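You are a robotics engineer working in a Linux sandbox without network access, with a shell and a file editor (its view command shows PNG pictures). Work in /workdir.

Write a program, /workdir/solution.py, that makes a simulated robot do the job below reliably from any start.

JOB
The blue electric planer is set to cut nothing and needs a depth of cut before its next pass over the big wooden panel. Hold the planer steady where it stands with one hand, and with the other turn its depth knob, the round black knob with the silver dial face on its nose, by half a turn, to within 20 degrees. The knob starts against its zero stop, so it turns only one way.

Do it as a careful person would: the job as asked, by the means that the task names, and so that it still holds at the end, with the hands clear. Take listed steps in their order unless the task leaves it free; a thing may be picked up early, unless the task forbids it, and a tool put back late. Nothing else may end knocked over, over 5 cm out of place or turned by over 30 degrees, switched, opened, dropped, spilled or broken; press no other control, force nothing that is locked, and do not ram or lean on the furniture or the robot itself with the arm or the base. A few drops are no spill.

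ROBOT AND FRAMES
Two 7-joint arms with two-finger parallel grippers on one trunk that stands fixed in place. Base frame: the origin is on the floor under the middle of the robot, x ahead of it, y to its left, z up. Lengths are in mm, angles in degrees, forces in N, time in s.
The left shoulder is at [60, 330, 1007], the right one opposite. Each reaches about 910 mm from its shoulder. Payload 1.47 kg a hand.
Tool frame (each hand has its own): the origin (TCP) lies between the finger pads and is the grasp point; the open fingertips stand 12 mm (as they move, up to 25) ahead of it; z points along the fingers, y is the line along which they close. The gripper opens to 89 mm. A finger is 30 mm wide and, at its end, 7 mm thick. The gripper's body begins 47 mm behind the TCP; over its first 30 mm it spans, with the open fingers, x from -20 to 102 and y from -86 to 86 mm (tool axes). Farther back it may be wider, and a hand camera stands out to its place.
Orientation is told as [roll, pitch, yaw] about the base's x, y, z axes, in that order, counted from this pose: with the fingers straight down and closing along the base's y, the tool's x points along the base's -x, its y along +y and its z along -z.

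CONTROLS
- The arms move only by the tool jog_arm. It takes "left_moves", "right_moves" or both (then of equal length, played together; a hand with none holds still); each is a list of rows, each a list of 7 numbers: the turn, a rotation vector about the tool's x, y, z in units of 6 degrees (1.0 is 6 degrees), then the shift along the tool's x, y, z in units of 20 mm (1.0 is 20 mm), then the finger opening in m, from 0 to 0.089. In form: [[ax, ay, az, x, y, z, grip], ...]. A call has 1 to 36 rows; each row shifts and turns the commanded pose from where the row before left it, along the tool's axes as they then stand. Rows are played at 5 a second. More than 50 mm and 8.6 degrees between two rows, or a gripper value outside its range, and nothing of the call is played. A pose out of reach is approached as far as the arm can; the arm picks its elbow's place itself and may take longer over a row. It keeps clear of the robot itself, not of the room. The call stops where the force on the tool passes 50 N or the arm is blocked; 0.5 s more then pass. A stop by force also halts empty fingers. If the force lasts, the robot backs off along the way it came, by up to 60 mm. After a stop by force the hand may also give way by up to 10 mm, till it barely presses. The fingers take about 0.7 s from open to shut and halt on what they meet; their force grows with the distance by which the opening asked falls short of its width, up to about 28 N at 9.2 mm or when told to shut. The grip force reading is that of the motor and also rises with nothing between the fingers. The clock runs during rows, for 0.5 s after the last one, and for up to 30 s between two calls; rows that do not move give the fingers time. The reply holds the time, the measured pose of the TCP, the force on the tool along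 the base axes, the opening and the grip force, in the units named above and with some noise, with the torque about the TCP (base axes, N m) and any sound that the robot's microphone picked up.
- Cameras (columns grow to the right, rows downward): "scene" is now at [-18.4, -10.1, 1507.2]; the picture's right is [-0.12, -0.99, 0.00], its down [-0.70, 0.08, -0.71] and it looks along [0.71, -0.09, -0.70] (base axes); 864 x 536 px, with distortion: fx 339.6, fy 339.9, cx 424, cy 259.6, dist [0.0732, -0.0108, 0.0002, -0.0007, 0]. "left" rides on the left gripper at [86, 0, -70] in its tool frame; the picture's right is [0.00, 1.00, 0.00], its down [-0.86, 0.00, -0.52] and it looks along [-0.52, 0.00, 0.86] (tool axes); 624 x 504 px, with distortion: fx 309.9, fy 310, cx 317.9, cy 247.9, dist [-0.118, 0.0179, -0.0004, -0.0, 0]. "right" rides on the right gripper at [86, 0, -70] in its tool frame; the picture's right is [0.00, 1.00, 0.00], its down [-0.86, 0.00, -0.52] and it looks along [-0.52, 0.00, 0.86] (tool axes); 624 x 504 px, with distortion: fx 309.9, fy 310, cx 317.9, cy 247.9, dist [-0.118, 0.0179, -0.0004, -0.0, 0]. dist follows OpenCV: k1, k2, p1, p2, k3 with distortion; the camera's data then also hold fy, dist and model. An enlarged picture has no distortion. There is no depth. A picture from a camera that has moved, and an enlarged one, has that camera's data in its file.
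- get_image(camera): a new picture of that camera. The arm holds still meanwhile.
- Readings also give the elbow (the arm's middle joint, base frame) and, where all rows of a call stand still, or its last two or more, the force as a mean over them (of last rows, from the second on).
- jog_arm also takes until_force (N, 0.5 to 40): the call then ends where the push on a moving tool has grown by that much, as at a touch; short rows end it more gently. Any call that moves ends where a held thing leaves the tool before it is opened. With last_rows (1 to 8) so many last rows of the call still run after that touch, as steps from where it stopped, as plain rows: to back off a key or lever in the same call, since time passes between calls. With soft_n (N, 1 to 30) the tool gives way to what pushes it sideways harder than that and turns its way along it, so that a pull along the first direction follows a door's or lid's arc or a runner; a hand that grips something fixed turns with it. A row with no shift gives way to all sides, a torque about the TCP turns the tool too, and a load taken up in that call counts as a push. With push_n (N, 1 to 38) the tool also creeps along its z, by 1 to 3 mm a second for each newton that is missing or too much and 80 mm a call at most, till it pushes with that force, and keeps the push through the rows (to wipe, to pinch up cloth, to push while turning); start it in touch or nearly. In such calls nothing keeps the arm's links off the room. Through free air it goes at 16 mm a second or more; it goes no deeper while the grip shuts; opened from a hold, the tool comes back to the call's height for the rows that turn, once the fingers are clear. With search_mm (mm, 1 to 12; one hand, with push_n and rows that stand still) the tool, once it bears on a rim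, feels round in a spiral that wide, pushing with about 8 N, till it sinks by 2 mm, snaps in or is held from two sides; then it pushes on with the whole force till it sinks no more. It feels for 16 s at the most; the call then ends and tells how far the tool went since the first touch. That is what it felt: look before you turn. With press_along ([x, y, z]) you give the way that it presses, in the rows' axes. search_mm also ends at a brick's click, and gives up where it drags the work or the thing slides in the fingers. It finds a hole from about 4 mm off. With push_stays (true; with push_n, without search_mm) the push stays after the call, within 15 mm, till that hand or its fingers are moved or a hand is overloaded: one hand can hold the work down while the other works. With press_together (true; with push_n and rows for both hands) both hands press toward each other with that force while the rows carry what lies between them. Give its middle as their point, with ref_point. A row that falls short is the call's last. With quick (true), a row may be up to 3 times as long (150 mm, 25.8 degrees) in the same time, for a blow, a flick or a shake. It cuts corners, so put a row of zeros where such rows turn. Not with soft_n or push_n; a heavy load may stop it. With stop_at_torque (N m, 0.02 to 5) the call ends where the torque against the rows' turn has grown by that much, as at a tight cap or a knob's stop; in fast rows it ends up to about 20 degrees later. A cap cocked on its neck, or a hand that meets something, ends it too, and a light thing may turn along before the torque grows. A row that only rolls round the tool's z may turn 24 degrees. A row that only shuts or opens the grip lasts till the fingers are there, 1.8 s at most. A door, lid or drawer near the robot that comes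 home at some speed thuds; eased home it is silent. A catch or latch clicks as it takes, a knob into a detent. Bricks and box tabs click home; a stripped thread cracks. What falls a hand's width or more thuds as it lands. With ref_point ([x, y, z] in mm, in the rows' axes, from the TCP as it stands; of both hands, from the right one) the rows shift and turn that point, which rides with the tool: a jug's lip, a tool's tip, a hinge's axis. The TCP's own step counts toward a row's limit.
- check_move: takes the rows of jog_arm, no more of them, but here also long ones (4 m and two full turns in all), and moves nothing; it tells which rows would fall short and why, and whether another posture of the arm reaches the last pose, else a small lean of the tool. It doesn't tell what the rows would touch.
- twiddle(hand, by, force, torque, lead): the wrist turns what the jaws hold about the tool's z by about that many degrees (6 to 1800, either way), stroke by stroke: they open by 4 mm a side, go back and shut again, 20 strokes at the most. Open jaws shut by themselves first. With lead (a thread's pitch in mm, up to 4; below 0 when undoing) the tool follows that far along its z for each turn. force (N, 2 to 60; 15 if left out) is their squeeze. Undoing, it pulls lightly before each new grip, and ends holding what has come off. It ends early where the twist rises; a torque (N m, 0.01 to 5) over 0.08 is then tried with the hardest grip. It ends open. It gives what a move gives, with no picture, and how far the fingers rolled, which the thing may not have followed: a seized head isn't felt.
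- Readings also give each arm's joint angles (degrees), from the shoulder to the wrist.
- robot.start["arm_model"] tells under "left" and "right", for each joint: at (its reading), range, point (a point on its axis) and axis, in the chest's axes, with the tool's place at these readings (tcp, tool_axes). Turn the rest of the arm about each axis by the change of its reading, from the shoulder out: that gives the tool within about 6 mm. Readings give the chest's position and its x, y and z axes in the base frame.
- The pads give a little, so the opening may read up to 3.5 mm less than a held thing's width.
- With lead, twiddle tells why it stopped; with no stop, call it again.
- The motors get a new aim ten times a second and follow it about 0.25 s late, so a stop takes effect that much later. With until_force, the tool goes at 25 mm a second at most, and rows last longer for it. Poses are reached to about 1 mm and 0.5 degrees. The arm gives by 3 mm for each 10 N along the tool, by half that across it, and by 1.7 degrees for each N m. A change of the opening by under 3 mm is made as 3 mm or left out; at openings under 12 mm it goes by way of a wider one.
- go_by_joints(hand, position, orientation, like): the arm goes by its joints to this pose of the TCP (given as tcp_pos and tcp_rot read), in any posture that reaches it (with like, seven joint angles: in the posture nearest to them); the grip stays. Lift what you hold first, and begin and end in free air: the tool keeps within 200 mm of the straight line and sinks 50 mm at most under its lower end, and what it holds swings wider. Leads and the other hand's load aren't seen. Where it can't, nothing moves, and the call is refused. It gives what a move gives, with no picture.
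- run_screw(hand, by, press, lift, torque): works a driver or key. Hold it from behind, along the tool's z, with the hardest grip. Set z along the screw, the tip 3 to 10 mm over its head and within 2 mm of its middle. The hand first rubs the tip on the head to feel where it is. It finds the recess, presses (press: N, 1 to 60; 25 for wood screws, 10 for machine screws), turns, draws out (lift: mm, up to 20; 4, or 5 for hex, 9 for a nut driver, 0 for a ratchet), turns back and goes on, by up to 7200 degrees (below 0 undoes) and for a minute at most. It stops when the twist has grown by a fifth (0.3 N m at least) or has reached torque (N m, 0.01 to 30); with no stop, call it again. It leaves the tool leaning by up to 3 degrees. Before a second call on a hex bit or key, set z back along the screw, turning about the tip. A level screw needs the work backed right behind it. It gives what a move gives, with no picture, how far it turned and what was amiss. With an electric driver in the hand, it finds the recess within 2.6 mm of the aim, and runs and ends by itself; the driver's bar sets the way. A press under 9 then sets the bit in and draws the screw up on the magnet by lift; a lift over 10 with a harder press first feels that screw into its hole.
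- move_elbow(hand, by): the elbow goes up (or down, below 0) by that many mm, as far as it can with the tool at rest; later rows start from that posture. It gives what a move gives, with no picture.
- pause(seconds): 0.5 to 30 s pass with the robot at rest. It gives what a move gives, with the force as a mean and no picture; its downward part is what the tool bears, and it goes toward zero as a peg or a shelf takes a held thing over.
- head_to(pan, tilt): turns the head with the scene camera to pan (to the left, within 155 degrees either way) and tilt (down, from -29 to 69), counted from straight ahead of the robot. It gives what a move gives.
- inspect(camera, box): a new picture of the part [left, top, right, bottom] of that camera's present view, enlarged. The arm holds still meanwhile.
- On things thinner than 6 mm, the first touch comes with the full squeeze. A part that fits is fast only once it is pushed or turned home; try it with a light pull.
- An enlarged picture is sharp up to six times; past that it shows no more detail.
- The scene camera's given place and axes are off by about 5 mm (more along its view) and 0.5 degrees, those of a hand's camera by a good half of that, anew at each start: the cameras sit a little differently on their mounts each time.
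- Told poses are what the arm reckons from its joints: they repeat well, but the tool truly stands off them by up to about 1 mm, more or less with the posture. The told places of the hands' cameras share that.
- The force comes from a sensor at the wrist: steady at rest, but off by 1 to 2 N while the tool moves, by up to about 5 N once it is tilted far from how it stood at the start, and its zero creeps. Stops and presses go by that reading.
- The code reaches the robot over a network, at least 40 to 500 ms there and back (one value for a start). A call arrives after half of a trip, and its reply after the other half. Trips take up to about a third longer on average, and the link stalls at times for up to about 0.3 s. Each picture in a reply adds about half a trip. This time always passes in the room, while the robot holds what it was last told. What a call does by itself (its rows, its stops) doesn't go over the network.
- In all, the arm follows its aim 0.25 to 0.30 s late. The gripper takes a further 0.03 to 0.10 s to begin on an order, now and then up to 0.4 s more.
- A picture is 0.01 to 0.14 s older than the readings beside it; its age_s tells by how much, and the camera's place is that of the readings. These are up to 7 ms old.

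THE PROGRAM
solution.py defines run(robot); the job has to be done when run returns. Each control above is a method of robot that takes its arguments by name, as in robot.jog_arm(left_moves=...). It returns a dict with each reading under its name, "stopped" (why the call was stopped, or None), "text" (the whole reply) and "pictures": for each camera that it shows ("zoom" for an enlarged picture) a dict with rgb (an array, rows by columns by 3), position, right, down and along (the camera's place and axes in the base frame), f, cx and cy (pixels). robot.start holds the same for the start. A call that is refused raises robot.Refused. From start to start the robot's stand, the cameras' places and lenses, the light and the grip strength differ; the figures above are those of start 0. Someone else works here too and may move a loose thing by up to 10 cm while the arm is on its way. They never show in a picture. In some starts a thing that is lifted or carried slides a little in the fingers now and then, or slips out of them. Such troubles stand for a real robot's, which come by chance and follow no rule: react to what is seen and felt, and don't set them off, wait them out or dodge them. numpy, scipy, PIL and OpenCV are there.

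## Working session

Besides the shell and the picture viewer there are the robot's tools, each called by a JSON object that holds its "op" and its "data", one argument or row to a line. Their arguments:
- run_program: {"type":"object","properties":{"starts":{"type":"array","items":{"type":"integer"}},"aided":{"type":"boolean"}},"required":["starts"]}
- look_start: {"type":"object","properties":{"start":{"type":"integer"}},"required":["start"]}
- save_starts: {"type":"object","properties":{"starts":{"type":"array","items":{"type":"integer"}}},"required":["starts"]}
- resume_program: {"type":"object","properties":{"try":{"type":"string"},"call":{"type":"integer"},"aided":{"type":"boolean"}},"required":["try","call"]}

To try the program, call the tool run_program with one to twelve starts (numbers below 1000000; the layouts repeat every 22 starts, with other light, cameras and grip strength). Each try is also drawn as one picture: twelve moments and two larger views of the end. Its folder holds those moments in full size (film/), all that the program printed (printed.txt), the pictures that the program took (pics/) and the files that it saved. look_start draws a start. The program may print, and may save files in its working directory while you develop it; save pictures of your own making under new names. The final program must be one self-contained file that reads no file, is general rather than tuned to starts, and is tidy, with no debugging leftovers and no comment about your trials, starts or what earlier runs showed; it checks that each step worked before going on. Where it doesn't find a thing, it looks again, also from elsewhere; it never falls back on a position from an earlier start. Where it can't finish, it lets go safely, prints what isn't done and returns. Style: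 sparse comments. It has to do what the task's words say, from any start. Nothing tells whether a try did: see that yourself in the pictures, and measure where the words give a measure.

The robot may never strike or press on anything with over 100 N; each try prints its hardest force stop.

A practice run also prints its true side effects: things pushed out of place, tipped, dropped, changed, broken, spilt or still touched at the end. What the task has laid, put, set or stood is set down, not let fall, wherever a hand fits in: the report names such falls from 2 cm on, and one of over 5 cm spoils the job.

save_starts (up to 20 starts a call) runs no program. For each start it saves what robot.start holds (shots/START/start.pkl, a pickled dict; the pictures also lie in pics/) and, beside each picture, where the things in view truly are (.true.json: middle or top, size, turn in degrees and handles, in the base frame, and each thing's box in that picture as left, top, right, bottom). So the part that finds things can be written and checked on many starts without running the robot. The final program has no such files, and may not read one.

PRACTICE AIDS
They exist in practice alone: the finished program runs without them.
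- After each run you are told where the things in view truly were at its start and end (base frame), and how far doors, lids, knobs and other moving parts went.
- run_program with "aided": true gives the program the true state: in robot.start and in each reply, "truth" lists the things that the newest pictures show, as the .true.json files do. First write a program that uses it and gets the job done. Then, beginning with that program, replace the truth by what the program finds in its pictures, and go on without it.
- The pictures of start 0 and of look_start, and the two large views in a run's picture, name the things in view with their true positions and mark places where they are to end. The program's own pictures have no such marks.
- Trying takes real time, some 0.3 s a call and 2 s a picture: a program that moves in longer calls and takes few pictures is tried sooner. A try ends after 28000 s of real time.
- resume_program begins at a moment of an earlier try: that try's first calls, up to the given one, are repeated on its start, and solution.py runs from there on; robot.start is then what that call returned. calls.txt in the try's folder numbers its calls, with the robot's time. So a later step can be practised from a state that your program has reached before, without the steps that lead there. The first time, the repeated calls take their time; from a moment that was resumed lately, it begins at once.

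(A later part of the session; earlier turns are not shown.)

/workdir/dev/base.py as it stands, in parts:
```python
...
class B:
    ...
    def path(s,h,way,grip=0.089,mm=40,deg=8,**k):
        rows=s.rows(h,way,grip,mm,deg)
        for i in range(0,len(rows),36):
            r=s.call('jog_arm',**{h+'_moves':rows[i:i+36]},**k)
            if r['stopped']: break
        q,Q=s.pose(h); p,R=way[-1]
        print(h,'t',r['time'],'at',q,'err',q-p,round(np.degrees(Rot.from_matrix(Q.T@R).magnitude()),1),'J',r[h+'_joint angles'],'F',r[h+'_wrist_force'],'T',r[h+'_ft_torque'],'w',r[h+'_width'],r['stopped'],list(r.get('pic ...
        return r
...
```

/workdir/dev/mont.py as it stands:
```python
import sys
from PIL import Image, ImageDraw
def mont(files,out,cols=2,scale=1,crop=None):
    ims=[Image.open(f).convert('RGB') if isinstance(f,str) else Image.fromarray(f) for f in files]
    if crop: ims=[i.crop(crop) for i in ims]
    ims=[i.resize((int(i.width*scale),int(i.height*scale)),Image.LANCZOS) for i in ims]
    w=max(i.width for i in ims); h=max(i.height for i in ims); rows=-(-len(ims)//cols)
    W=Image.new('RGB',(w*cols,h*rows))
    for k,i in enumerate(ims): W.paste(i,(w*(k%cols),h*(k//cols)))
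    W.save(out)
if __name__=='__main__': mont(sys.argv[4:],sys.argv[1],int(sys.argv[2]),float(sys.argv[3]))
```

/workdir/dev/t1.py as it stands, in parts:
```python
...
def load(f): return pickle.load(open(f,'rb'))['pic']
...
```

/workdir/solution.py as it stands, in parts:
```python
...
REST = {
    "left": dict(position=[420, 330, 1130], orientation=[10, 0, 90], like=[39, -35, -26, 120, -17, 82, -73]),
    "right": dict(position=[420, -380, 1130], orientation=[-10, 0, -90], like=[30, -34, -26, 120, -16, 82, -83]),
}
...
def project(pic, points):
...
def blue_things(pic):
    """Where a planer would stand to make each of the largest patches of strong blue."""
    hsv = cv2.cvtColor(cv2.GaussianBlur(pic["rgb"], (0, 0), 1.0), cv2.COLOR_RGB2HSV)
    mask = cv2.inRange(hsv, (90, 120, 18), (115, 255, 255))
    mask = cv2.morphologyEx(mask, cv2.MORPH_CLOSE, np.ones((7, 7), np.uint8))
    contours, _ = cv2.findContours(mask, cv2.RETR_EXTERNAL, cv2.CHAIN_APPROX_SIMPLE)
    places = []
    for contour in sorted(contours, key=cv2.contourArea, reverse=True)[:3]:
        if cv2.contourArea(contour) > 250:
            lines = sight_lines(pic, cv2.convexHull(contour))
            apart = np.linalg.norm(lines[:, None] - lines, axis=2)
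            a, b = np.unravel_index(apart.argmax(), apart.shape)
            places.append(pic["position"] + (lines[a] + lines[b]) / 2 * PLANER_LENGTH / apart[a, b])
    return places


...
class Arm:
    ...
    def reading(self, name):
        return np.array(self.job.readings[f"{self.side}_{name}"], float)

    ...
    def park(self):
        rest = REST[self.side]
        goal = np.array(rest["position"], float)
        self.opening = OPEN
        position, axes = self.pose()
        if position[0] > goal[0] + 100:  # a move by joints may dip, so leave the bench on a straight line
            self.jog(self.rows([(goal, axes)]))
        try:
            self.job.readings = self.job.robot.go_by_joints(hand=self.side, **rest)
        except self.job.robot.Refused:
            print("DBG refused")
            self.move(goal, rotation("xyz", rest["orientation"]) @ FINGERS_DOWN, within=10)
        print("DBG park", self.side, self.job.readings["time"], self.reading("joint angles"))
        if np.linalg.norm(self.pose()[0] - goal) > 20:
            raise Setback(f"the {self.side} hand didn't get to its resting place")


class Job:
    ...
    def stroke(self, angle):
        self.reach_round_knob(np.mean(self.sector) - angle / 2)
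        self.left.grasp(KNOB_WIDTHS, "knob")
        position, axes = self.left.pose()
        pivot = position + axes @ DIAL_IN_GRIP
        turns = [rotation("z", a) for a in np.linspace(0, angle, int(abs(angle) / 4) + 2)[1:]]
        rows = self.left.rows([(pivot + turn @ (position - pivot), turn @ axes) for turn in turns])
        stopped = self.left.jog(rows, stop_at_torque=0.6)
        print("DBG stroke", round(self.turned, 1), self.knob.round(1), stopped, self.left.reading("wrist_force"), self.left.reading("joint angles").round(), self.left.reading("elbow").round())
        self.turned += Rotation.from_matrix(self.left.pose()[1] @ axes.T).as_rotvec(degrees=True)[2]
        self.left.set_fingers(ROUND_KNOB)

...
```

{"op": "save_starts", "data": {
  "starts": [100,101,102,103,104,105,106,107,108,109,110,111,112,113,114,115,116,117,118,119]
}}

```text
shots/100: start.pkl, pics/000_scene.true.json, pics/000_right.true.json, pics/000_left.true.json
shots/101: start.pkl, pics/000_scene.true.json, pics/000_right.true.json, pics/000_left.true.json
shots/102: start.pkl, pics/000_scene.true.json, pics/000_right.true.json, pics/000_left.true.json
shots/103: start.pkl, pics/000_scene.true.json, pics/000_right.true.json, pics/000_left.true.json
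shots/104: start.pkl, pics/000_scene.true.json, pics/000_right.true.json, pics/000_left.true.json
shots/105: start.pkl, pics/000_scene.true.json, pics/000_right.true.json, pics/000_left.true.json
shots/106: start.pkl, pics/000_scene.true.json, pics/000_right.true.json, pics/000_left.true.json
shots/107: start.pkl, pics/000_scene.true.json, pics/000_right.true.json, pics/000_left.true.json
shots/108: start.pkl, pics/000_scene.true.json, pics/000_right.true.json, pics/000_left.true.json
shots/109: start.pkl, pics/000_scene.true.json, pics/000_right.true.json, pics/000_left.true.json
shots/110: start.pkl, pics/000_scene.true.json, pics/000_right.true.json, pics/000_left.true.json
shots/111: start.pkl, pics/000_scene.true.json, pics/000_right.true.json, pics/000_left.true.json
shots/112: start.pkl, pics/000_scene.true.json, pics/000_right.true.json, pics/000_left.true.json
shots/113: start.pkl, pics/000_scene.true.json, pics/000_right.true.json, pics/000_left.true.json
shots/114: start.pkl, pics/000_scene.true.json, pics/000_right.true.json, pics/000_left.true.json
shots/115: start.pkl, pics/000_scene.true.json, pics/000_right.true.json, pics/000_left.true.json
shots/116: start.pkl, pics/000_scene.true.json, pics/000_right.true.json, pics/000_left.true.json
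shots/117: start.pkl, pics/000_scene.true.json, pics/000_right.true.json, pics/000_left.true.json
shots/118: start.pkl, pics/000_scene.true.json, pics/000_right.true.json, pics/000_left.true.json
shots/119: start.pkl, pics/000_scene.true.json, pics/000_right.true.json, pics/000_left.true.json
```

{"op": "save_starts", "data": {
  "starts": [120,121,122,123,124,125,126,127,128,129,130,131,132,133,134,135,136,137,138,139]
}}

```text
shots/120: start.pkl, pics/000_scene.true.json, pics/000_right.true.json, pics/000_left.true.json
shots/121: start.pkl, pics/000_scene.true.json, pics/000_right.true.json, pics/000_left.true.json
shots/122: start.pkl, pics/000_scene.true.json, pics/000_right.true.json, pics/000_left.true.json
shots/123: start.pkl, pics/000_scene.true.json, pics/000_right.true.json, pics/000_left.true.json
shots/124: start.pkl, pics/000_scene.true.json, pics/000_right.true.json, pics/000_left.true.json
shots/125: start.pkl, pics/000_scene.true.json, pics/000_right.true.json, pics/000_left.true.json
shots/126: start.pkl, pics/000_scene.true.json, pics/000_right.true.json, pics/000_left.true.json
shots/127: start.pkl, pics/000_scene.true.json, pics/000_right.true.json, pics/000_left.true.json
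shots/128: start.pkl, pics/000_scene.true.json, pics/000_right.true.json, pics/000_left.true.json
shots/129: start.pkl, pics/000_scene.true.json, pics/000_right.true.json, pics/000_left.true.json
shots/130: start.pkl, pics/000_scene.true.json, pics/000_right.true.json, pics/000_left.true.json
shots/131: start.pkl, pics/000_scene.true.json, pics/000_right.true.json, pics/000_left.true.json
shots/132: start.pkl, pics/000_scene.true.json, pics/000_right.true.json, pics/000_left.true.json
shots/133: start.pkl, pics/000_scene.true.json, pics/000_right.true.json, pics/000_left.true.json
shots/134: start.pkl, pics/000_scene.true.json, pics/000_right.true.json, pics/000_left.true.json
shots/135: start.pkl, pics/000_scene.true.json, pics/000_right.true.json, pics/000_left.true.json
shots/136: start.pkl, pics/000_scene.true.json, pics/000_right.true.json, pics/000_left.true.json
shots/137: start.pkl, pics/000_scene.true.json, pics/000_right.true.json, pics/000_left.true.json
shots/138: start.pkl, pics/000_scene.true.json, pics/000_right.true.json, pics/000_left.true.json
shots/139: start.pkl, pics/000_scene.true.json, pics/000_right.true.json, pics/000_left.true.json
```

{"op": "save_starts", "data": {
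  "starts": [140,141,142,143,144,145,146,147,148,149,150,151,152,153,154,155,156,157,158,159]
}}

```text
shots/140: start.pkl, pics/000_scene.true.json, pics/000_right.true.json, pics/000_left.true.json
shots/141: start.pkl, pics/000_scene.true.json, pics/000_right.true.json, pics/000_left.true.json
shots/142: start.pkl, pics/000_scene.true.json, pics/000_right.true.json, pics/000_left.true.json
shots/143: start.pkl, pics/000_scene.true.json, pics/000_right.true.json, pics/000_left.true.json
shots/144: start.pkl, pics/000_scene.true.json, pics/000_right.true.json, pics/000_left.true.json
shots/145: start.pkl, pics/000_scene.true.json, pics/000_right.true.json, pics/000_left.true.json
shots/146: start.pkl, pics/000_scene.true.json, pics/000_right.true.json, pics/000_left.true.json
shots/147: start.pkl, pics/000_scene.true.json, pics/000_right.true.json, pics/000_left.true.json
shots/148: start.pkl, pics/000_scene.true.json, pics/000_right.true.json, pics/000_left.true.json
shots/149: start.pkl, pics/000_scene.true.json, pics/000_right.true.json, pics/000_left.true.json
shots/150: start.pkl, pics/000_scene.true.json, pics/000_right.true.json, pics/000_left.true.json
shots/151: start.pkl, pics/000_scene.true.json, pics/000_right.true.json, pics/000_left.true.json
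shots/152: start.pkl, pics/000_scene.true.json, pics/000_right.true.json, pics/000_left.true.json
shots/153: start.pkl, pics/000_scene.true.json, pics/000_right.true.json, pics/000_left.true.json
shots/154: start.pkl, pics/000_scene.true.json, pics/000_right.true.json, pics/000_left.true.json
shots/155: start.pkl, pics/000_scene.true.json, pics/000_right.true.json, pics/000_left.true.json
shots/156: start.pkl, pics/000_scene.true.json, pics/000_right.true.json, pics/000_left.true.json
shots/157: start.pkl, pics/000_scene.true.json, pics/000_right.true.json, pics/000_left.true.json
shots/158: start.pkl, pics/000_scene.true.json, pics/000_right.true.json, pics/000_left.true.json
shots/159: start.pkl, pics/000_scene.true.json, pics/000_right.true.json, pics/000_left.true.json
```

{"op": "save_starts", "data": {
  "starts": [160,161,162,163,164,165,166,167,168,169,170,171,172,173,174,175,176,177,178,179]
}}

```text
shots/160: start.pkl, pics/000_scene.true.json, pics/000_right.true.json, pics/000_left.true.json
shots/161: start.pkl, pics/000_scene.true.json, pics/000_right.true.json, pics/000_left.true.json
shots/162: start.pkl, pics/000_scene.true.json, pics/000_right.true.json, pics/000_left.true.json
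shots/163: start.pkl, pics/000_scene.true.json, pics/000_right.true.json, pics/000_left.true.json
shots/164: start.pkl, pics/000_scene.true.json, pics/000_right.true.json, pics/000_left.true.json
shots/165: start.pkl, pics/000_scene.true.json, pics/000_right.true.json, pics/000_left.true.json
shots/166: start.pkl, pics/000_scene.true.json, pics/000_right.true.json, pics/000_left.true.json
shots/167: start.pkl, pics/000_scene.true.json, pics/000_right.true.json, pics/000_left.true.json
shots/168: start.pkl, pics/000_scene.true.json, pics/000_right.true.json, pics/000_left.true.json
shots/169: start.pkl, pics/000_scene.true.json, pics/000_right.true.json, pics/000_left.true.json
shots/170: start.pkl, pics/000_scene.true.json, pics/000_right.true.json, pics/000_left.true.json
shots/171: start.pkl, pics/000_scene.true.json, pics/000_right.true.json, pics/000_left.true.json
shots/172: start.pkl, pics/000_scene.true.json, pics/000_right.true.json, pics/000_left.true.json
shots/173: start.pkl, pics/000_scene.true.json, pics/000_right.true.json, pics/000_left.true.json
shots/174: start.pkl, pics/000_scene.true.json, pics/000_right.true.json, pics/000_left.true.json
shots/175: start.pkl, pics/000_scene.true.json, pics/000_right.true.json, pics/000_left.true.json
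shots/176: start.pkl, pics/000_scene.true.json, pics/000_right.true.json, pics/000_left.true.json
shots/177: start.pkl, pics/000_scene.true.json, pics/000_right.true.json, pics/000_left.true.json
shots/178: start.pkl, pics/000_scene.true.json, pics/000_right.true.json, pics/000_left.true.json
shots/179: start.pkl, pics/000_scene.true.json, pics/000_right.true.json, pics/000_left.true.json
```

{"op": "save_starts", "data": {
  "starts": [180,181,182,183,184,185,186,187,188,189,190,191,192,193,194,195,196,197,198,199]
}}

```text
shots/180: start.pkl, pics/000_scene.true.json, pics/000_right.true.json, pics/000_left.true.json
shots/181: start.pkl, pics/000_scene.true.json, pics/000_right.true.json, pics/000_left.true.json
shots/182: start.pkl, pics/000_scene.true.json, pics/000_right.true.json, pics/000_left.true.json
shots/183: start.pkl, pics/000_scene.true.json, pics/000_right.true.json, pics/000_left.true.json
shots/184: start.pkl, pics/000_scene.true.json, pics/000_right.true.json, pics/000_left.true.json
shots/185: start.pkl, pics/000_scene.true.json, pics/000_right.true.json, pics/000_left.true.json
shots/186: start.pkl, pics/000_scene.true.json, pics/000_right.true.json, pics/000_left.true.json
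shots/187: start.pkl, pics/000_scene.true.json, pics/000_right.true.json, pics/000_left.true.json
shots/188: start.pkl, pics/000_scene.true.json, pics/000_right.true.json, pics/000_left.true.json
shots/189: start.pkl, pics/000_scene.true.json, pics/000_right.true.json, pics/000_left.true.json
shots/190: start.pkl, pics/000_scene.true.json, pics/000_right.true.json, pics/000_left.true.json
shots/191: start.pkl, pics/000_scene.true.json, pics/000_right.true.json, pics/000_left.true.json
shots/192: start.pkl, pics/000_scene.true.json, pics/000_right.true.json, pics/000_left.true.json
shots/193: start.pkl, pics/000_scene.true.json, pics/000_right.true.json, pics/000_left.true.json
shots/194: start.pkl, pics/000_scene.true.json, pics/000_right.true.json, pics/000_left.true.json
shots/195: start.pkl, pics/000_scene.true.json, pics/000_right.true.json, pics/000_left.true.json
shots/196: start.pkl, pics/000_scene.true.json, pics/000_right.true.json, pics/000_left.true.json
shots/197: start.pkl, pics/000_scene.true.json, pics/000_right.true.json, pics/000_left.true.json
shots/198: start.pkl, pics/000_scene.true.json, pics/000_right.true.json, pics/000_left.true.json
shots/199: start.pkl, pics/000_scene.true.json, pics/000_right.true.json, pics/000_left.true.json
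```

```bash
cd /workdir; cat > dev/scan.py <<'E'
import sys,os,pickle,json,numpy as np,cv2
sys.path.insert(0,'/workdir'); sys.path.insert(0,'/workdir/dev')
import solution as s
from mont import mont
ims=[];rows=[]
for i in sorted(map(int,os.listdir('shots'))):
    st=pickle.load(open(f'shots/{i}/start.pkl','rb'))
    th=sum([json.load(open(f'shots/{i}/pics/000_{c}.true.json'))['things'] for c in ('scene','left','right')],[])
    c=np.array([t for t in th if t['name']=='electric planer'][0]['centre']); K=c+[-19,129,24]
    if abs(st['left_tcp_pos'][1])>260 or abs(st['right_tcp_pos'][1])>260 or st['left_joint angles'][6]>-100 or st['right_joint angles'][6]>-100: print('odd',i,st['left_tcp_pos'],st['left_joint angles'],st['right_tcp_pos'],st['right_joint angles'])
    if tuple(c[:2]) not in [(798,4),(748,-96),(798,-96),(798,-46),(748,-46)]: print('layout',i,c)
    b=s.blue_things(st['pictures']['scene'])
    if len(b)!=1 or np.linalg.norm(b[0]-c)>150: print('blue',i,[(x-c).round().tolist() for x in b])
    p=st['pictures']['left']; u=s.project(p,K)
    q=st['pictures']['scene']; v=s.project(q,K)
    if i>=100:
        im=np.hstack([cv2.getRectSubPix(p['rgb'],(44,56),tuple(map(float,u))),cv2.getRectSubPix(q['rgb'],(44,56),tuple(map(float,v)))])
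        im=cv2.resize(im,None,fx=2,fy=2,interpolation=cv2.INTER_CUBIC); cv2.putText(im,str(i),(2,12),0,.45,(255,255,0)); ims.append(im)
mont(ims,'pics/m.png',10)
E
python3 dev/scan.py
```

```text
blue 0 [[158.0, 84.0, -144.0]]
blue 11 [[74.0, 32.0, -149.0]]
odd 12 [361.1, 150.5, 1169.1] [62.9, -23.5, -22.9, 104.1, -9.0, 97.7, -139.7] [349.9, -606.6, 1122.3] [-30.7, -14.4, -10.9, 106.2, -2.7, 88.0, 138.8]
blue 101 [[96.0, 61.0, -139.0]]
blue 109 [[73.0, 27.0, -158.0]]
blue 110 [[1306.0, -155.0, -1310.0], [1113.0, 311.0, -1129.0]]
blue 117 [[176.0, 48.0, -234.0], [1093.0, -315.0, -1079.0]]
blue 121 [[53.0, 50.0, -147.0]]
blue 122 [[389.0, 95.0, -368.0], [1735.0, -466.0, -1734.0]]
odd 125 [379.5, 265.0, 1130.2] [92.5, -52.7, -43.1, 113.2, -34.7, 107.1, -128.6] [363.7, -145.2, 1147.7] [60.7, -23.6, -21.6, 108.2, -8.5, 93.8, -139.7]
blue 128 [[77.0, 41.0, -148.0]]
blue 134 [[146.0, 70.0, -134.0]]
odd 142 [348.1, 179.7, 1139.6] [57.4, -30.2, -20.3, 114.3, -10.1, 94.2, -141.1] [382.1, -567.5, 1127.0] [-44.0, -14.0, 6.4, 105.2, 1.5, 88.8, 142.2]
odd 147 [342.7, 189.8, 1226.3] [60.0, -25.4, -21.3, 95.3, -9.5, 108.3, -142.4] [382.2, -568.1, 1101.4] [-47.7, -15.1, 9.5, 110.3, 2.5, 84.5, 141.3]
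blue 155 [[104.0, 59.0, -119.0], [1994.0, -572.0, -2127.0]]
blue 156 [[147.0, 56.0, -129.0]]
blue 157 [[146.0, 63.0, -131.0]]
blue 184 [[80.0, 45.0, -165.0]]
blue 188 [[191.0, 40.0, -218.0], [2154.0, -596.0, -1992.0]]
odd 194 [351.8, 170.8, 1146.1] [69.0, -30.6, -27.3, 111.7, -13.5, 95.8, -136.5] [455.2, -662.1, 1101.3] [-25.7, 8.5, -16.0, 85.0, 2.3, 86.9, 138.3]
```

View /workdir/pics/m.png

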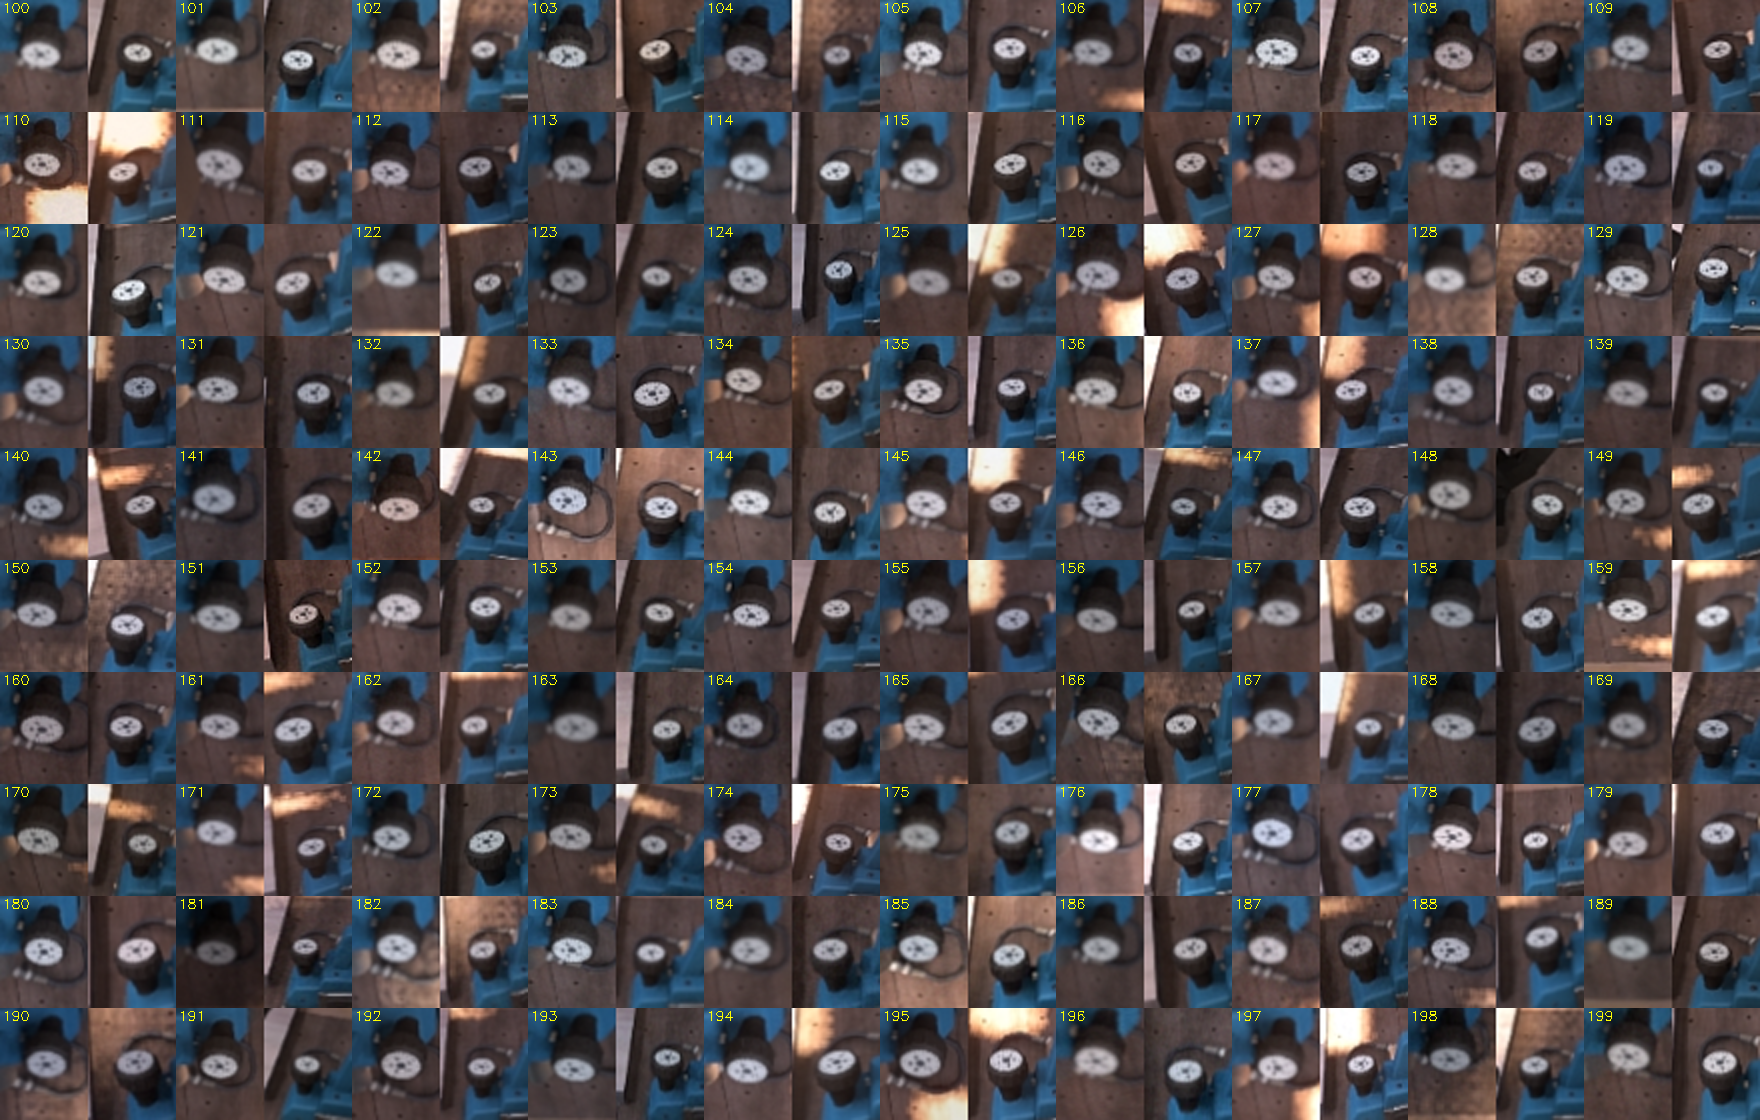

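```bash
cd /workdir; cat > dev/blue.py <<'E'
import sys,os,pickle,json,numpy as np,cv2
sys.path.insert(0,'/workdir'); sys.path.insert(0,'/workdir/dev')
import solution as s
from mont import mont
ims=[]
for i in [110,122,117,188,125,155,2,8]:
    st=pickle.load(open(f'shots/{i}/start.pkl','rb')); pic=st['pictures']['scene']
    hsv = cv2.cvtColor(cv2.GaussianBlur(pic["rgb"], (0, 0), 1.0), cv2.COLOR_RGB2HSV)
    im=pic['rgb'].copy()
    a=cv2.inRange(hsv,(90,120,18),(115,255,255))>0; b=cv2.inRange(hsv,(88,70,18),(118,255,255))>0
    im[b]=(0,255,0); im[a]=(255,0,0)
    ims+= [pic['rgb'],im]
mont(ims,'pics/m.png',4,0.55)
E
python3 dev/blue.py
```

```text
(no output)
```

View /workdir/pics/m.png

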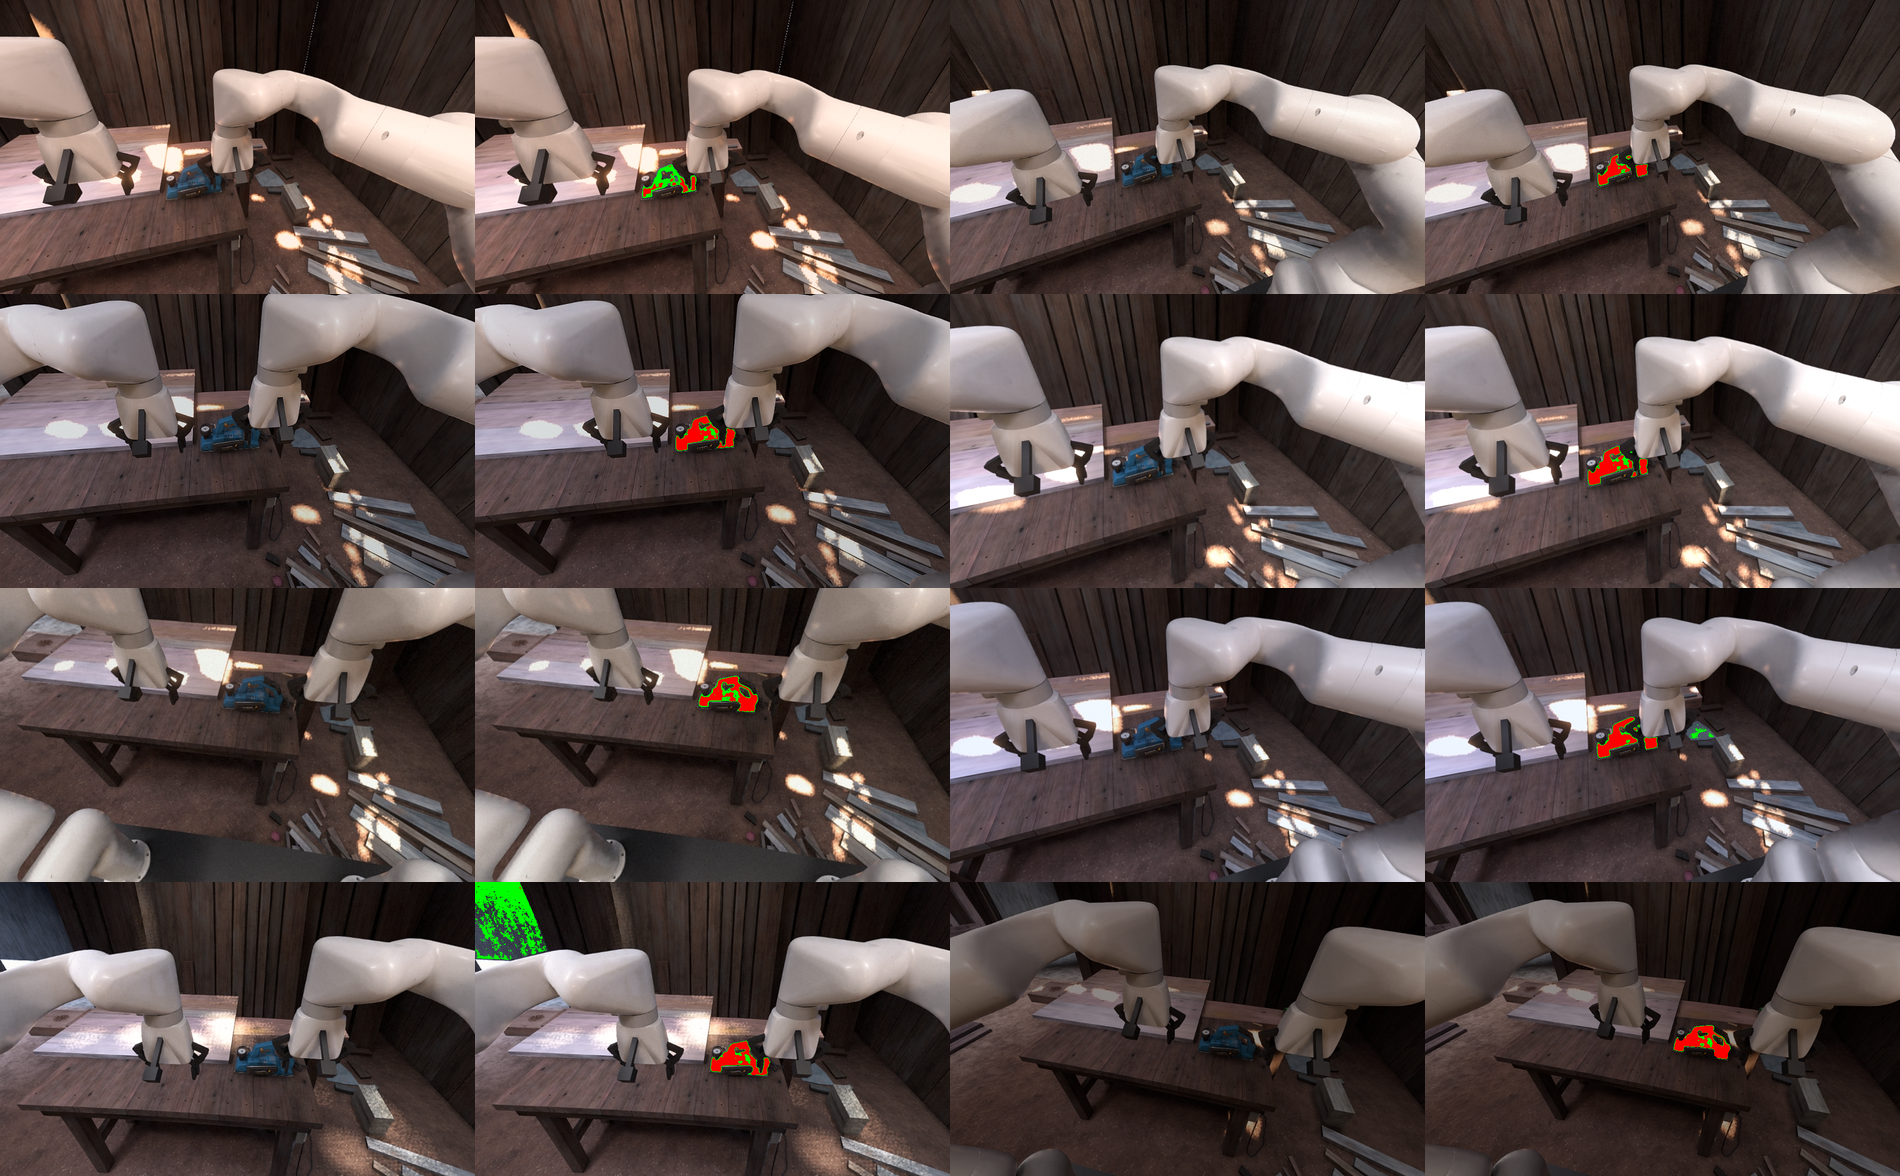

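```bash
cd /workdir; python3 - <<'E'
s=open('solution.py').read()
def rep(a,b):
    global s
    assert s.count(a)==1,a
    s=s.replace(a,b)
rep('''    mask = cv2.inRange(hsv, (90, 120, 18), (115, 255, 255))
    mask = cv2.morphologyEx(mask, cv2.MORPH_CLOSE, np.ones((7, 7), np.uint8))
''','''    blueness = np.where(cv2.inRange(hsv, (88, 0, 18), (118, 255, 255)), hsv[..., 1], 0)
    mask = np.uint8(blueness > max(45, 0.45 * np.percentile(blueness, 99.95)))
    mask = cv2.morphologyEx(mask, cv2.MORPH_CLOSE, np.ones((7, 7), np.uint8))
''')
rep("orientation=[10, 0, 90], like=[39, -35, -26, 120, -17, 82, -73]","orientation=[0, 0, 90], like=[40, -25, -30, 110, -12, 92, -78]")
rep("orientation=[-10, 0, -90], like=[30, -34, -26, 120, -16, 82, -83]","orientation=[0, 0, -90], like=[30, -25, -30, 110, -12, 92, -87]")
rep('''        print("DBG park", self.side, self.job.readings["time"], self.reading("joint angles"))
''','')
rep('''print("DBG stroke", round(self.turned, 1), self.knob.round(1), stopped, self.left.reading("wrist_force"), self.left.reading("joint angles").round(), self.left.reading("elbow").round())''',
'''print("DBG stroke", round(self.turned, 1), self.knob.round(1), stopped, self.left.reading("wrist_force"), self.left.reading("width"), self.left.reading("grip_force"))''')
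open('solution.py','w').write(s)
E
python3 dev/scan.py | grep blue
```

```text
blue 0 [[131.0, 80.0, -122.0]]
blue 2 [[-87.0, 20.0, 10.0], [762.0, 1585.0, 567.0]]
blue 101 [[73.0, 60.0, -120.0]]
blue 117 [[154.0, 49.0, -211.0], [956.0, -283.0, -954.0]]
blue 122 [[331.0, 92.0, -319.0], [1537.0, -429.0, -1548.0]]
blue 134 [[107.0, 70.0, -103.0]]
blue 155 [[79.0, 58.0, -98.0], [1732.0, -511.0, -1862.0]]
blue 156 [[113.0, 56.0, -100.0]]
blue 169 [[-74.0, 20.0, -11.0], [2971.0, 4655.0, -1065.0]]
blue 184 [[62.0, 44.0, -145.0]]
blue 188 [[159.0, 40.0, -194.0], [1098.0, -307.0, -1053.0]]
```

{"op": "run_program", "data": {
  "starts": [110,181,189,194,147,125,166,176]
}}

```text
start 110: the program ran to its end; ended at 134 s after 85 calls; force stops 0; side effects: none; picture: runs/013_start110/film.png
truly, at the start (base frame, mm): electric planer middle [798.0, 4.0, 849.0], turned -90.0 degrees; planer depth knob middle [779.0, 133.0, 854.0], turned to 0.0 degrees (shut 0.0, open 300.0)
truly, at the end (base frame, mm): electric planer middle [797.0, 3.0, 849.0], turned -90.0 degrees; planer depth knob middle [777.0, 132.0, 854.0], turned to 179.1 degrees (shut 0.0, open 300.0)
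truly, parts that move: planer depth knob turns from 0 (shut) to 300 (open) degrees: 0 at the start, 0 to 179.1 on the way, 179.1 at the end; planer lock-on button slides from 0 (shut) to 4 (open) mm: -0 at the start, -0 to -0 on the way, -0 at the end; planer trigger slides from 0 (shut) to 7 (open) mm: -0 at the start, -0 to -0 on the way, -0 at the end; planer front shoe slides from 0 (shut) to 2 (open) mm: 0 at the start, 0 to 1.2 on the way, 1.2 at the end; planer drum turns from 0 (shut) to 360 (open) degrees: -0.1 at the start, -0.1 to -0.1 on the way, -0.1 at the end
DBG found scene [775.9 144.9 867.7] 270.5
DBG calib 45 [-80. -30.] [778.3 131.9 872.8] [0.  1.7 3. ] 4 0.7 [0.0, 0.0, 0.0, 0.0]
DBG grasp right [1.3 0.3 0.1] 37.6 [0.04 0.36 0.04] [ 28.  49. -17.  66.  39.  44. -89.]
DBG stroke 0.0 [777.9 131.8 872.7] None [ 2.9 -0.6 -2.2] 44.5 28.4
DBG stroke 45.5 [777.2 130.7 872.5] None [ 3.2  0.7 -1.2] 44.8 27.5
DBG stroke 90.0 [776.6 130.1 872.4] None [ 3.5  1.3 -2.1] 44.5 28.1
DBG stroke 135.0 [776.4 130.2 872.3] None [ 4.2  0.  -2.1] 44.8 27.7
Done: the depth knob is turned by 180 degrees and the hands are clear.

start 181: the program ran to its end; ended at 117 s after 83 calls; force stops 0; side effects: none; picture: runs/013_start181/film.png
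truly, at the start (base frame, mm): electric planer middle [798.0, 4.0, 849.0], turned -90.0 degrees; planer depth knob middle [779.0, 133.0, 854.0], turned to 0.0 degrees (shut 0.0, open 300.0)
truly, at the end (base frame, mm): electric planer middle [797.0, 3.0, 849.0], turned -90.0 degrees; planer depth knob middle [779.0, 132.0, 854.0], turned to 180.0 degrees (shut 0.0, open 300.0)
truly, parts that move: planer depth knob turns from 0 (shut) to 300 (open) degrees: 0 at the start, 0 to 180 on the way, 180 at the end; planer lock-on button slides from 0 (shut) to 4 (open) mm: -0 at the start, -0 to -0 on the way, -0 at the end; planer trigger slides from 0 (shut) to 7 (open) mm: -0 at the start, -0 to -0 on the way, -0 at the end; planer front shoe slides from 0 (shut) to 2 (open) mm: 0 at the start, 0 to 1.2 on the way, 1.2 at the end; planer drum turns from 0 (shut) to 360 (open) degrees: -0.1 at the start, -0.1 to -0.1 on the way, -0.1 at the end
DBG found scene [778.  135.1 884.2] 270.0
DBG calib 45 [-80. -30.] [778.9 132.7 872.5] [-2.2 -1.3  0. ] 4 0.4 [0.0, 0.0, 0.0, 0.0]
DBG grasp right [1.5 0.5 0. ] 37.5 [-0.01  0.31  0.09] [ 28.  49. -17.  66.  40.  45. -89.]
DBG stroke 0.0 [778.5 132.1 872.5] None [2.2 2.  0.4] 44.4 27.3
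DBG stroke 44.5 [778.6 131.7 872.5] None [ 2.6 -0.1  0.6] 44.7 26.7
DBG stroke 89.5 [778.5 131.4 872.5] None [2.8 0.8 0.8] 44.4 27.0
DBG stroke 135.0 [778.4 131.3 872.4] None [0.1 0.9 1.3] 44.7 27.0
Done: the depth knob is turned by 180 degrees and the hands are clear.

start 189: the program ran to its end; ended at 122 s after 83 calls; force stops 0; side effects: none; picture: runs/013_start189/film.png
truly, at the start (base frame, mm): electric planer middle [798.0, -46.0, 849.0], turned -90.0 degrees; planer depth knob middle [779.0, 83.0, 854.0], turned to 0.0 degrees (shut 0.0, open 300.0)
truly, at the end (base frame, mm): electric planer middle [797.0, -46.0, 849.0], turned -92.0 degrees; planer depth knob middle [782.0, 84.0, 854.0], turned to 181.8 degrees (shut 0.0, open 300.0)
truly, parts that move: planer depth knob turns from 0 (shut) to 300 (open) degrees: 0 at the start, 0 to 181.8 on the way, 181.8 at the end; planer lock-on button slides from 0 (shut) to 4 (open) mm: -0 at the start, -0 to -0 on the way, -0 at the end; planer trigger slides from 0 (shut) to 7 (open) mm: -0 at the start, -0 to -0 on the way, -0 at the end; planer front shoe slides from 0 (shut) to 2 (open) mm: 0 at the start, 0 to 1.2 on the way, 1.2 at the end; planer drum turns from 0 (shut) to 360 (open) degrees: -0.1 at the start, -0.1 to -0.1 on the way, -0.1 at the end
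DBG found scene [774.4  84.3 877.1] 270.0
DBG calib 45 [-80.5 -30.5] [779.5  83.3 872.2] [-3.2 -0.9  2.9] 4 0.2 [0.0, 0.0, 0.0, 0.0]
DBG grasp right [ 3.6 -0.9 -0.2] 37.7 [0.3  0.38 0.17] [ 26.  46. -19.  71.  42.  45. -94.]
DBG stroke 0.0 [780.3  83.3 871.7] None [-2.5 -0.5 -0.4] 44.4 28.0
DBG stroke 47.0 [781.2  84.  871.7] None [ 0.  -1.1 -0.4] 44.8 27.5
DBG stroke 91.5 [781.6  84.5 871.7] None [-2.4 -3.5 -0.5] 44.4 27.7
DBG stroke 137.0 [782.3  84.6 871.8] None [-2.1 -1.9 -0.3] 44.8 27.8
Done: the depth knob is turned by 180 degrees and the hands are clear.

start 194: the program ran to its end; ended at 140 s after 83 calls; force stops 0; side effects: none; picture: runs/013_start194/film.png
truly, at the start (base frame, mm): electric planer middle [798.0, -46.0, 849.0], turned -90.0 degrees; planer depth knob middle [779.0, 83.0, 854.0], turned to 0.0 degrees (shut 0.0, open 300.0)
truly, at the end (base frame, mm): electric planer middle [798.0, -49.0, 849.0], turned -91.0 degrees; planer depth knob middle [781.0, 80.0, 854.0], turned to 181.0 degrees (shut 0.0, open 300.0)
truly, parts that move: planer depth knob turns from 0 (shut) to 300 (open) degrees: 0 at the start, 0 to 181 on the way, 181 at the end; planer lock-on button slides from 0 (shut) to 4 (open) mm: -0 at the start, -0 to -0 on the way, -0 at the end; planer trigger slides from 0 (shut) to 7 (open) mm: -0 at the start, -0 to -0 on the way, -0 at the end; planer front shoe slides from 0 (shut) to 2 (open) mm: 0 at the start, 0 to 1.2 on the way, 1.2 at the end; planer drum turns from 0 (shut) to 360 (open) degrees: -0.1 at the start, -0.1 to -0.1 on the way, -0.1 at the end; socket switch turns from -9 (shut) to 9 (open) degrees: 9 at the start, 9 to 9 on the way, 9 at the end
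DBG found scene [774.   78.8 876.5] 269.5
DBG calib 45 [-80.5 -30.5] [779.1  82.3 874. ] [  3.    2.1 -10.5] 4 0.2 [0.0, 0.0, 0.5, 0.0]
DBG grasp right [-2.9  1.3  0.1] 37.6 [ 0.   -0.07 -0.07] [ 27.  46. -18.  72.  43.  44. -95.]
DBG stroke 0.0 [779.9  81.3 874.2] None [-1.1  0.8  1. ] 44.5 28.0
DBG stroke 44.9 [780.1  81.6 874.2] None [-1.9  0.8  0.5] 44.8 27.8
DBG stroke 90.4 [780.7  81.5 874. ] None [-1.7  0.6  0.1] 44.5 28.0
DBG stroke 136.4 [781.3  81.7 874.1] None [-0.1  0.3  0.2] 44.8 28.0
Done: the depth knob is turned by 181 degrees and the hands are clear.

start 147: the program ran to its end; ended at 139 s after 86 calls; force stops 0; side effects: none; picture: runs/013_start147/film.png
truly, at the start (base frame, mm): electric planer middle [798.0, 4.0, 849.0], turned -90.0 degrees; planer depth knob middle [779.0, 133.0, 854.0], turned to 0.0 degrees (shut 0.0, open 300.0)
truly, at the end (base frame, mm): electric planer middle [799.0, 2.0, 849.0], turned -90.0 degrees; planer depth knob middle [780.0, 131.0, 854.0], turned to 179.2 degrees (shut 0.0, open 300.0)
truly, parts that move: planer depth knob turns from 0 (shut) to 300 (open) degrees: 0 at the start, 0 to 179.2 on the way, 179.2 at the end; planer lock-on button slides from 0 (shut) to 4 (open) mm: -0 at the start, -0 to -0 on the way, -0 at the end; planer trigger slides from 0 (shut) to 7 (open) mm: -0 at the start, -0 to -0 on the way, -0 at the end; planer front shoe slides from 0 (shut) to 2 (open) mm: 0 at the start, 0 to 1.2 on the way, 1.2 at the end; planer drum turns from 0 (shut) to 360 (open) degrees: -0.1 at the start, -0.1 to -0.1 on the way, -0.1 at the end; socket switch turns from -9 (shut) to 9 (open) degrees: 9 at the start, 9 to 9 on the way, 9 at the end
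DBG found scene [784.3 135.5 861.8] 270.0
DBG calib 45 [-79.5 -29.5] [779.3 132.4 873.5] [ 1.1  3.  -4.6] 4 0.4 [0.0, 0.0, 0.0, 0.0]
DBG grasp right [-3.4 -0.8  0.4] 37.5 [-0.09  0.37 -0.01] [ 28.  50. -16.  65.  40.  45. -89.]
DBG stroke 0.0 [779.  131.5 873.7] None [2.5 0.  0.1] 44.4 28.7
DBG stroke 45.5 [779.9 131.3 873.9] None [ 1.6  0.1 -0.3] 44.4 27.7
DBG stroke 90.0 [780.1 131.5 873.6] None [-0.7  0.6  0.4] 44.4 28.3
DBG stroke 135.5 [780.2 131.4 873.8] None [ 1.6  0.7 -0.2] 44.4 28.0
Done: the depth knob is turned by 180 degrees and the hands are clear.

start 125: the program ran to its end; ended at 128 s after 85 calls; force stops 0; side effects: none; picture: runs/013_start125/film.png
truly, at the start (base frame, mm): electric planer middle [798.0, 4.0, 849.0], turned -90.0 degrees; planer depth knob middle [779.0, 133.0, 854.0], turned to 0.0 degrees (shut 0.0, open 300.0)
truly, at the end (base frame, mm): electric planer middle [799.0, 2.0, 849.0], turned -91.0 degrees; planer depth knob middle [782.0, 132.0, 854.0], turned to 180.9 degrees (shut 0.0, open 300.0)
truly, parts that move: planer depth knob turns from 0 (shut) to 300 (open) degrees: 0 at the start, 0 to 180.9 on the way, 180.9 at the end; planer lock-on button slides from 0 (shut) to 4 (open) mm: -0 at the start, -0 to -0 on the way, -0 at the end; planer trigger slides from 0 (shut) to 7 (open) mm: -0 at the start, -0 to -0 on the way, -0 at the end; planer front shoe slides from 0 (shut) to 2 (open) mm: 0 at the start, 0 to 1.2 on the way, 1.2 at the end; planer drum turns from 0 (shut) to 360 (open) degrees: -0.1 at the start, -0.1 to -0.1 on the way, -0.1 at the end
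DBG found scene [777.  138.5 875.5] 270.0
DBG calib 45 [-80. -30.] [780.1 134.  873.1] [ 0.   2.3 -2.4] 4 0.3 [0.0, 0.0, 0.0, 0.0]
DBG grasp right [-4.3 -0.7  0.1] 37.6 [-0.12  0.41  0.06] [ 29.  50. -19.  64.  41.  46. -89.]
DBG grasp right [-2.4 -0.2  0.1] 37.6 [-0.03  0.35  0.09] [ 30.  50. -19.  64.  41.  46. -89.]
DBG stroke 0.0 [779.9 133.4 873.1] None [ 3.6 -2.9 -1.3] 44.5 27.9
DBG stroke 46.5 [780.9 132.7 873.1] None [ 1.6 -0.9 -0.9] 44.8 27.6
DBG stroke 91.0 [782.1 132.5 873.1] None [ 2.   0.1 -1.5] 44.5 27.7
DBG stroke 137.0 [783.5 132.5 873. ] None [ 0.6  0.7 -1.2] 44.8 27.9
Done: the depth knob is turned by 180 degrees and the hands are clear.

start 166: the program ran to its end; ended at 147 s after 83 calls; force stops 0; side effects: none; picture: runs/013_start166/film.png
truly, at the start (base frame, mm): electric planer middle [798.0, -96.0, 849.0], turned -90.0 degrees; planer depth knob middle [779.0, 33.0, 854.0], turned to 0.0 degrees (shut 0.0, open 300.0)
truly, at the end (base frame, mm): electric planer middle [798.0, -98.0, 849.0], turned -90.0 degrees; planer depth knob middle [779.0, 32.0, 854.0], turned to 179.9 degrees (shut 0.0, open 300.0)
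truly, parts that move: planer depth knob turns from 0 (shut) to 300 (open) degrees: 0 at the start, 0 to 179.9 on the way, 179.9 at the end; planer lock-on button slides from 0 (shut) to 4 (open) mm: -0 at the start, -0 to -0 on the way, -0 at the end; planer trigger slides from 0 (shut) to 7 (open) mm: -0 at the start, -0 to -0 on the way, -0 at the end; planer front shoe slides from 0 (shut) to 2 (open) mm: 0 at the start, 0 to 1.2 on the way, 1.2 at the end; planer drum turns from 0 (shut) to 360 (open) degrees: -0.1 at the start, -0.1 to -0.1 on the way, -0.1 at the end
DBG found scene [783.3  40.7 876.3] 270.5
DBG calib 45 [-80.5 -30.5] [779.1  31.8 872.5] [0.6 0.3 2.7] 4 0.2 [0.5, 0.5, 0.5, 0.0]
DBG grasp right [ 0.6 -0.1 -0.2] 37.8 [-0.04  0.27 -0.03] [  24.   44.  -21.   74.   47.   47. -102.]
DBG stroke 0.0 [779.2  32.  872.3] None [1.  0.2 2.9] 44.5 28.4
DBG stroke 45.1 [778.6  31.9 872.2] None [ 0.6 -0.8  2.7] 44.8 28.3
DBG stroke 90.1 [778.6  31.7 872.1] None [ 1.4  0.  -0.1] 44.5 28.0
DBG stroke 134.6 [778.6  31.6 872.2] None [1.  0.4 0.1] 44.8 27.5
Done: the depth knob is turned by 180 degrees and the hands are clear.

start 176: the program ran to its end; ended at 137 s after 85 calls; force stops 0; side effects: none; picture: runs/013_start176/film.png
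truly, at the start (base frame, mm): electric planer middle [798.0, 4.0, 849.0], turned -90.0 degrees; planer depth knob middle [779.0, 133.0, 854.0], turned to 0.0 degrees (shut 0.0, open 300.0)
truly, at the end (base frame, mm): electric planer middle [796.0, 3.0, 849.0], turned -90.0 degrees; planer depth knob middle [777.0, 132.0, 854.0], turned to 179.3 degrees (shut 0.0, open 300.0)
truly, parts that move: planer depth knob turns from 0 (shut) to 300 (open) degrees: 0 at the start, 0 to 179.3 on the way, 179.3 at the end; planer lock-on button slides from 0 (shut) to 4 (open) mm: -0 at the start, -0 to -0 on the way, -0 at the end; planer trigger slides from 0 (shut) to 7 (open) mm: -0 at the start, -0 to -0 on the way, -0 at the end; planer front shoe slides from 0 (shut) to 2 (open) mm: 0 at the start, 0 to 1.2 on the way, 1.2 at the end; planer drum turns from 0 (shut) to 360 (open) degrees: -0.1 at the start, -0.1 to -0.1 on the way, -0.1 at the end
DBG found scene [769.  129.7 877.4] 270.0
DBG calib 45 [-80. -30.] [778.1 133.  872.4] [ 1.1  0.8 -2.2] 4 0.2 [0.0, 0.0, 0.0, 0.0]
DBG grasp right [1.7 0.5 0.2] 37.4 [0.02 0.31 0.03] [ 29.  49. -17.  66.  40.  45. -89.]
DBG stroke 0.0 [778.  132.7 872.2] None [1.7 0.1 0.3] 44.3 20.9
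DBG stroke 45.0 [777.3 132.4 872.1] None [1.7 1.5 0. ] 44.3 21.1
DBG stroke 89.0 [776.9 131.6 872.3] None [0.8 0.2 0. ] 44.3 21.1
DBG stroke 134.5 [776.4 132.  872.2] None [ 3.5 -0.6 -0.1] 44.3 20.0
Done: the depth knob is turned by 180 degrees and the hands are clear.
```

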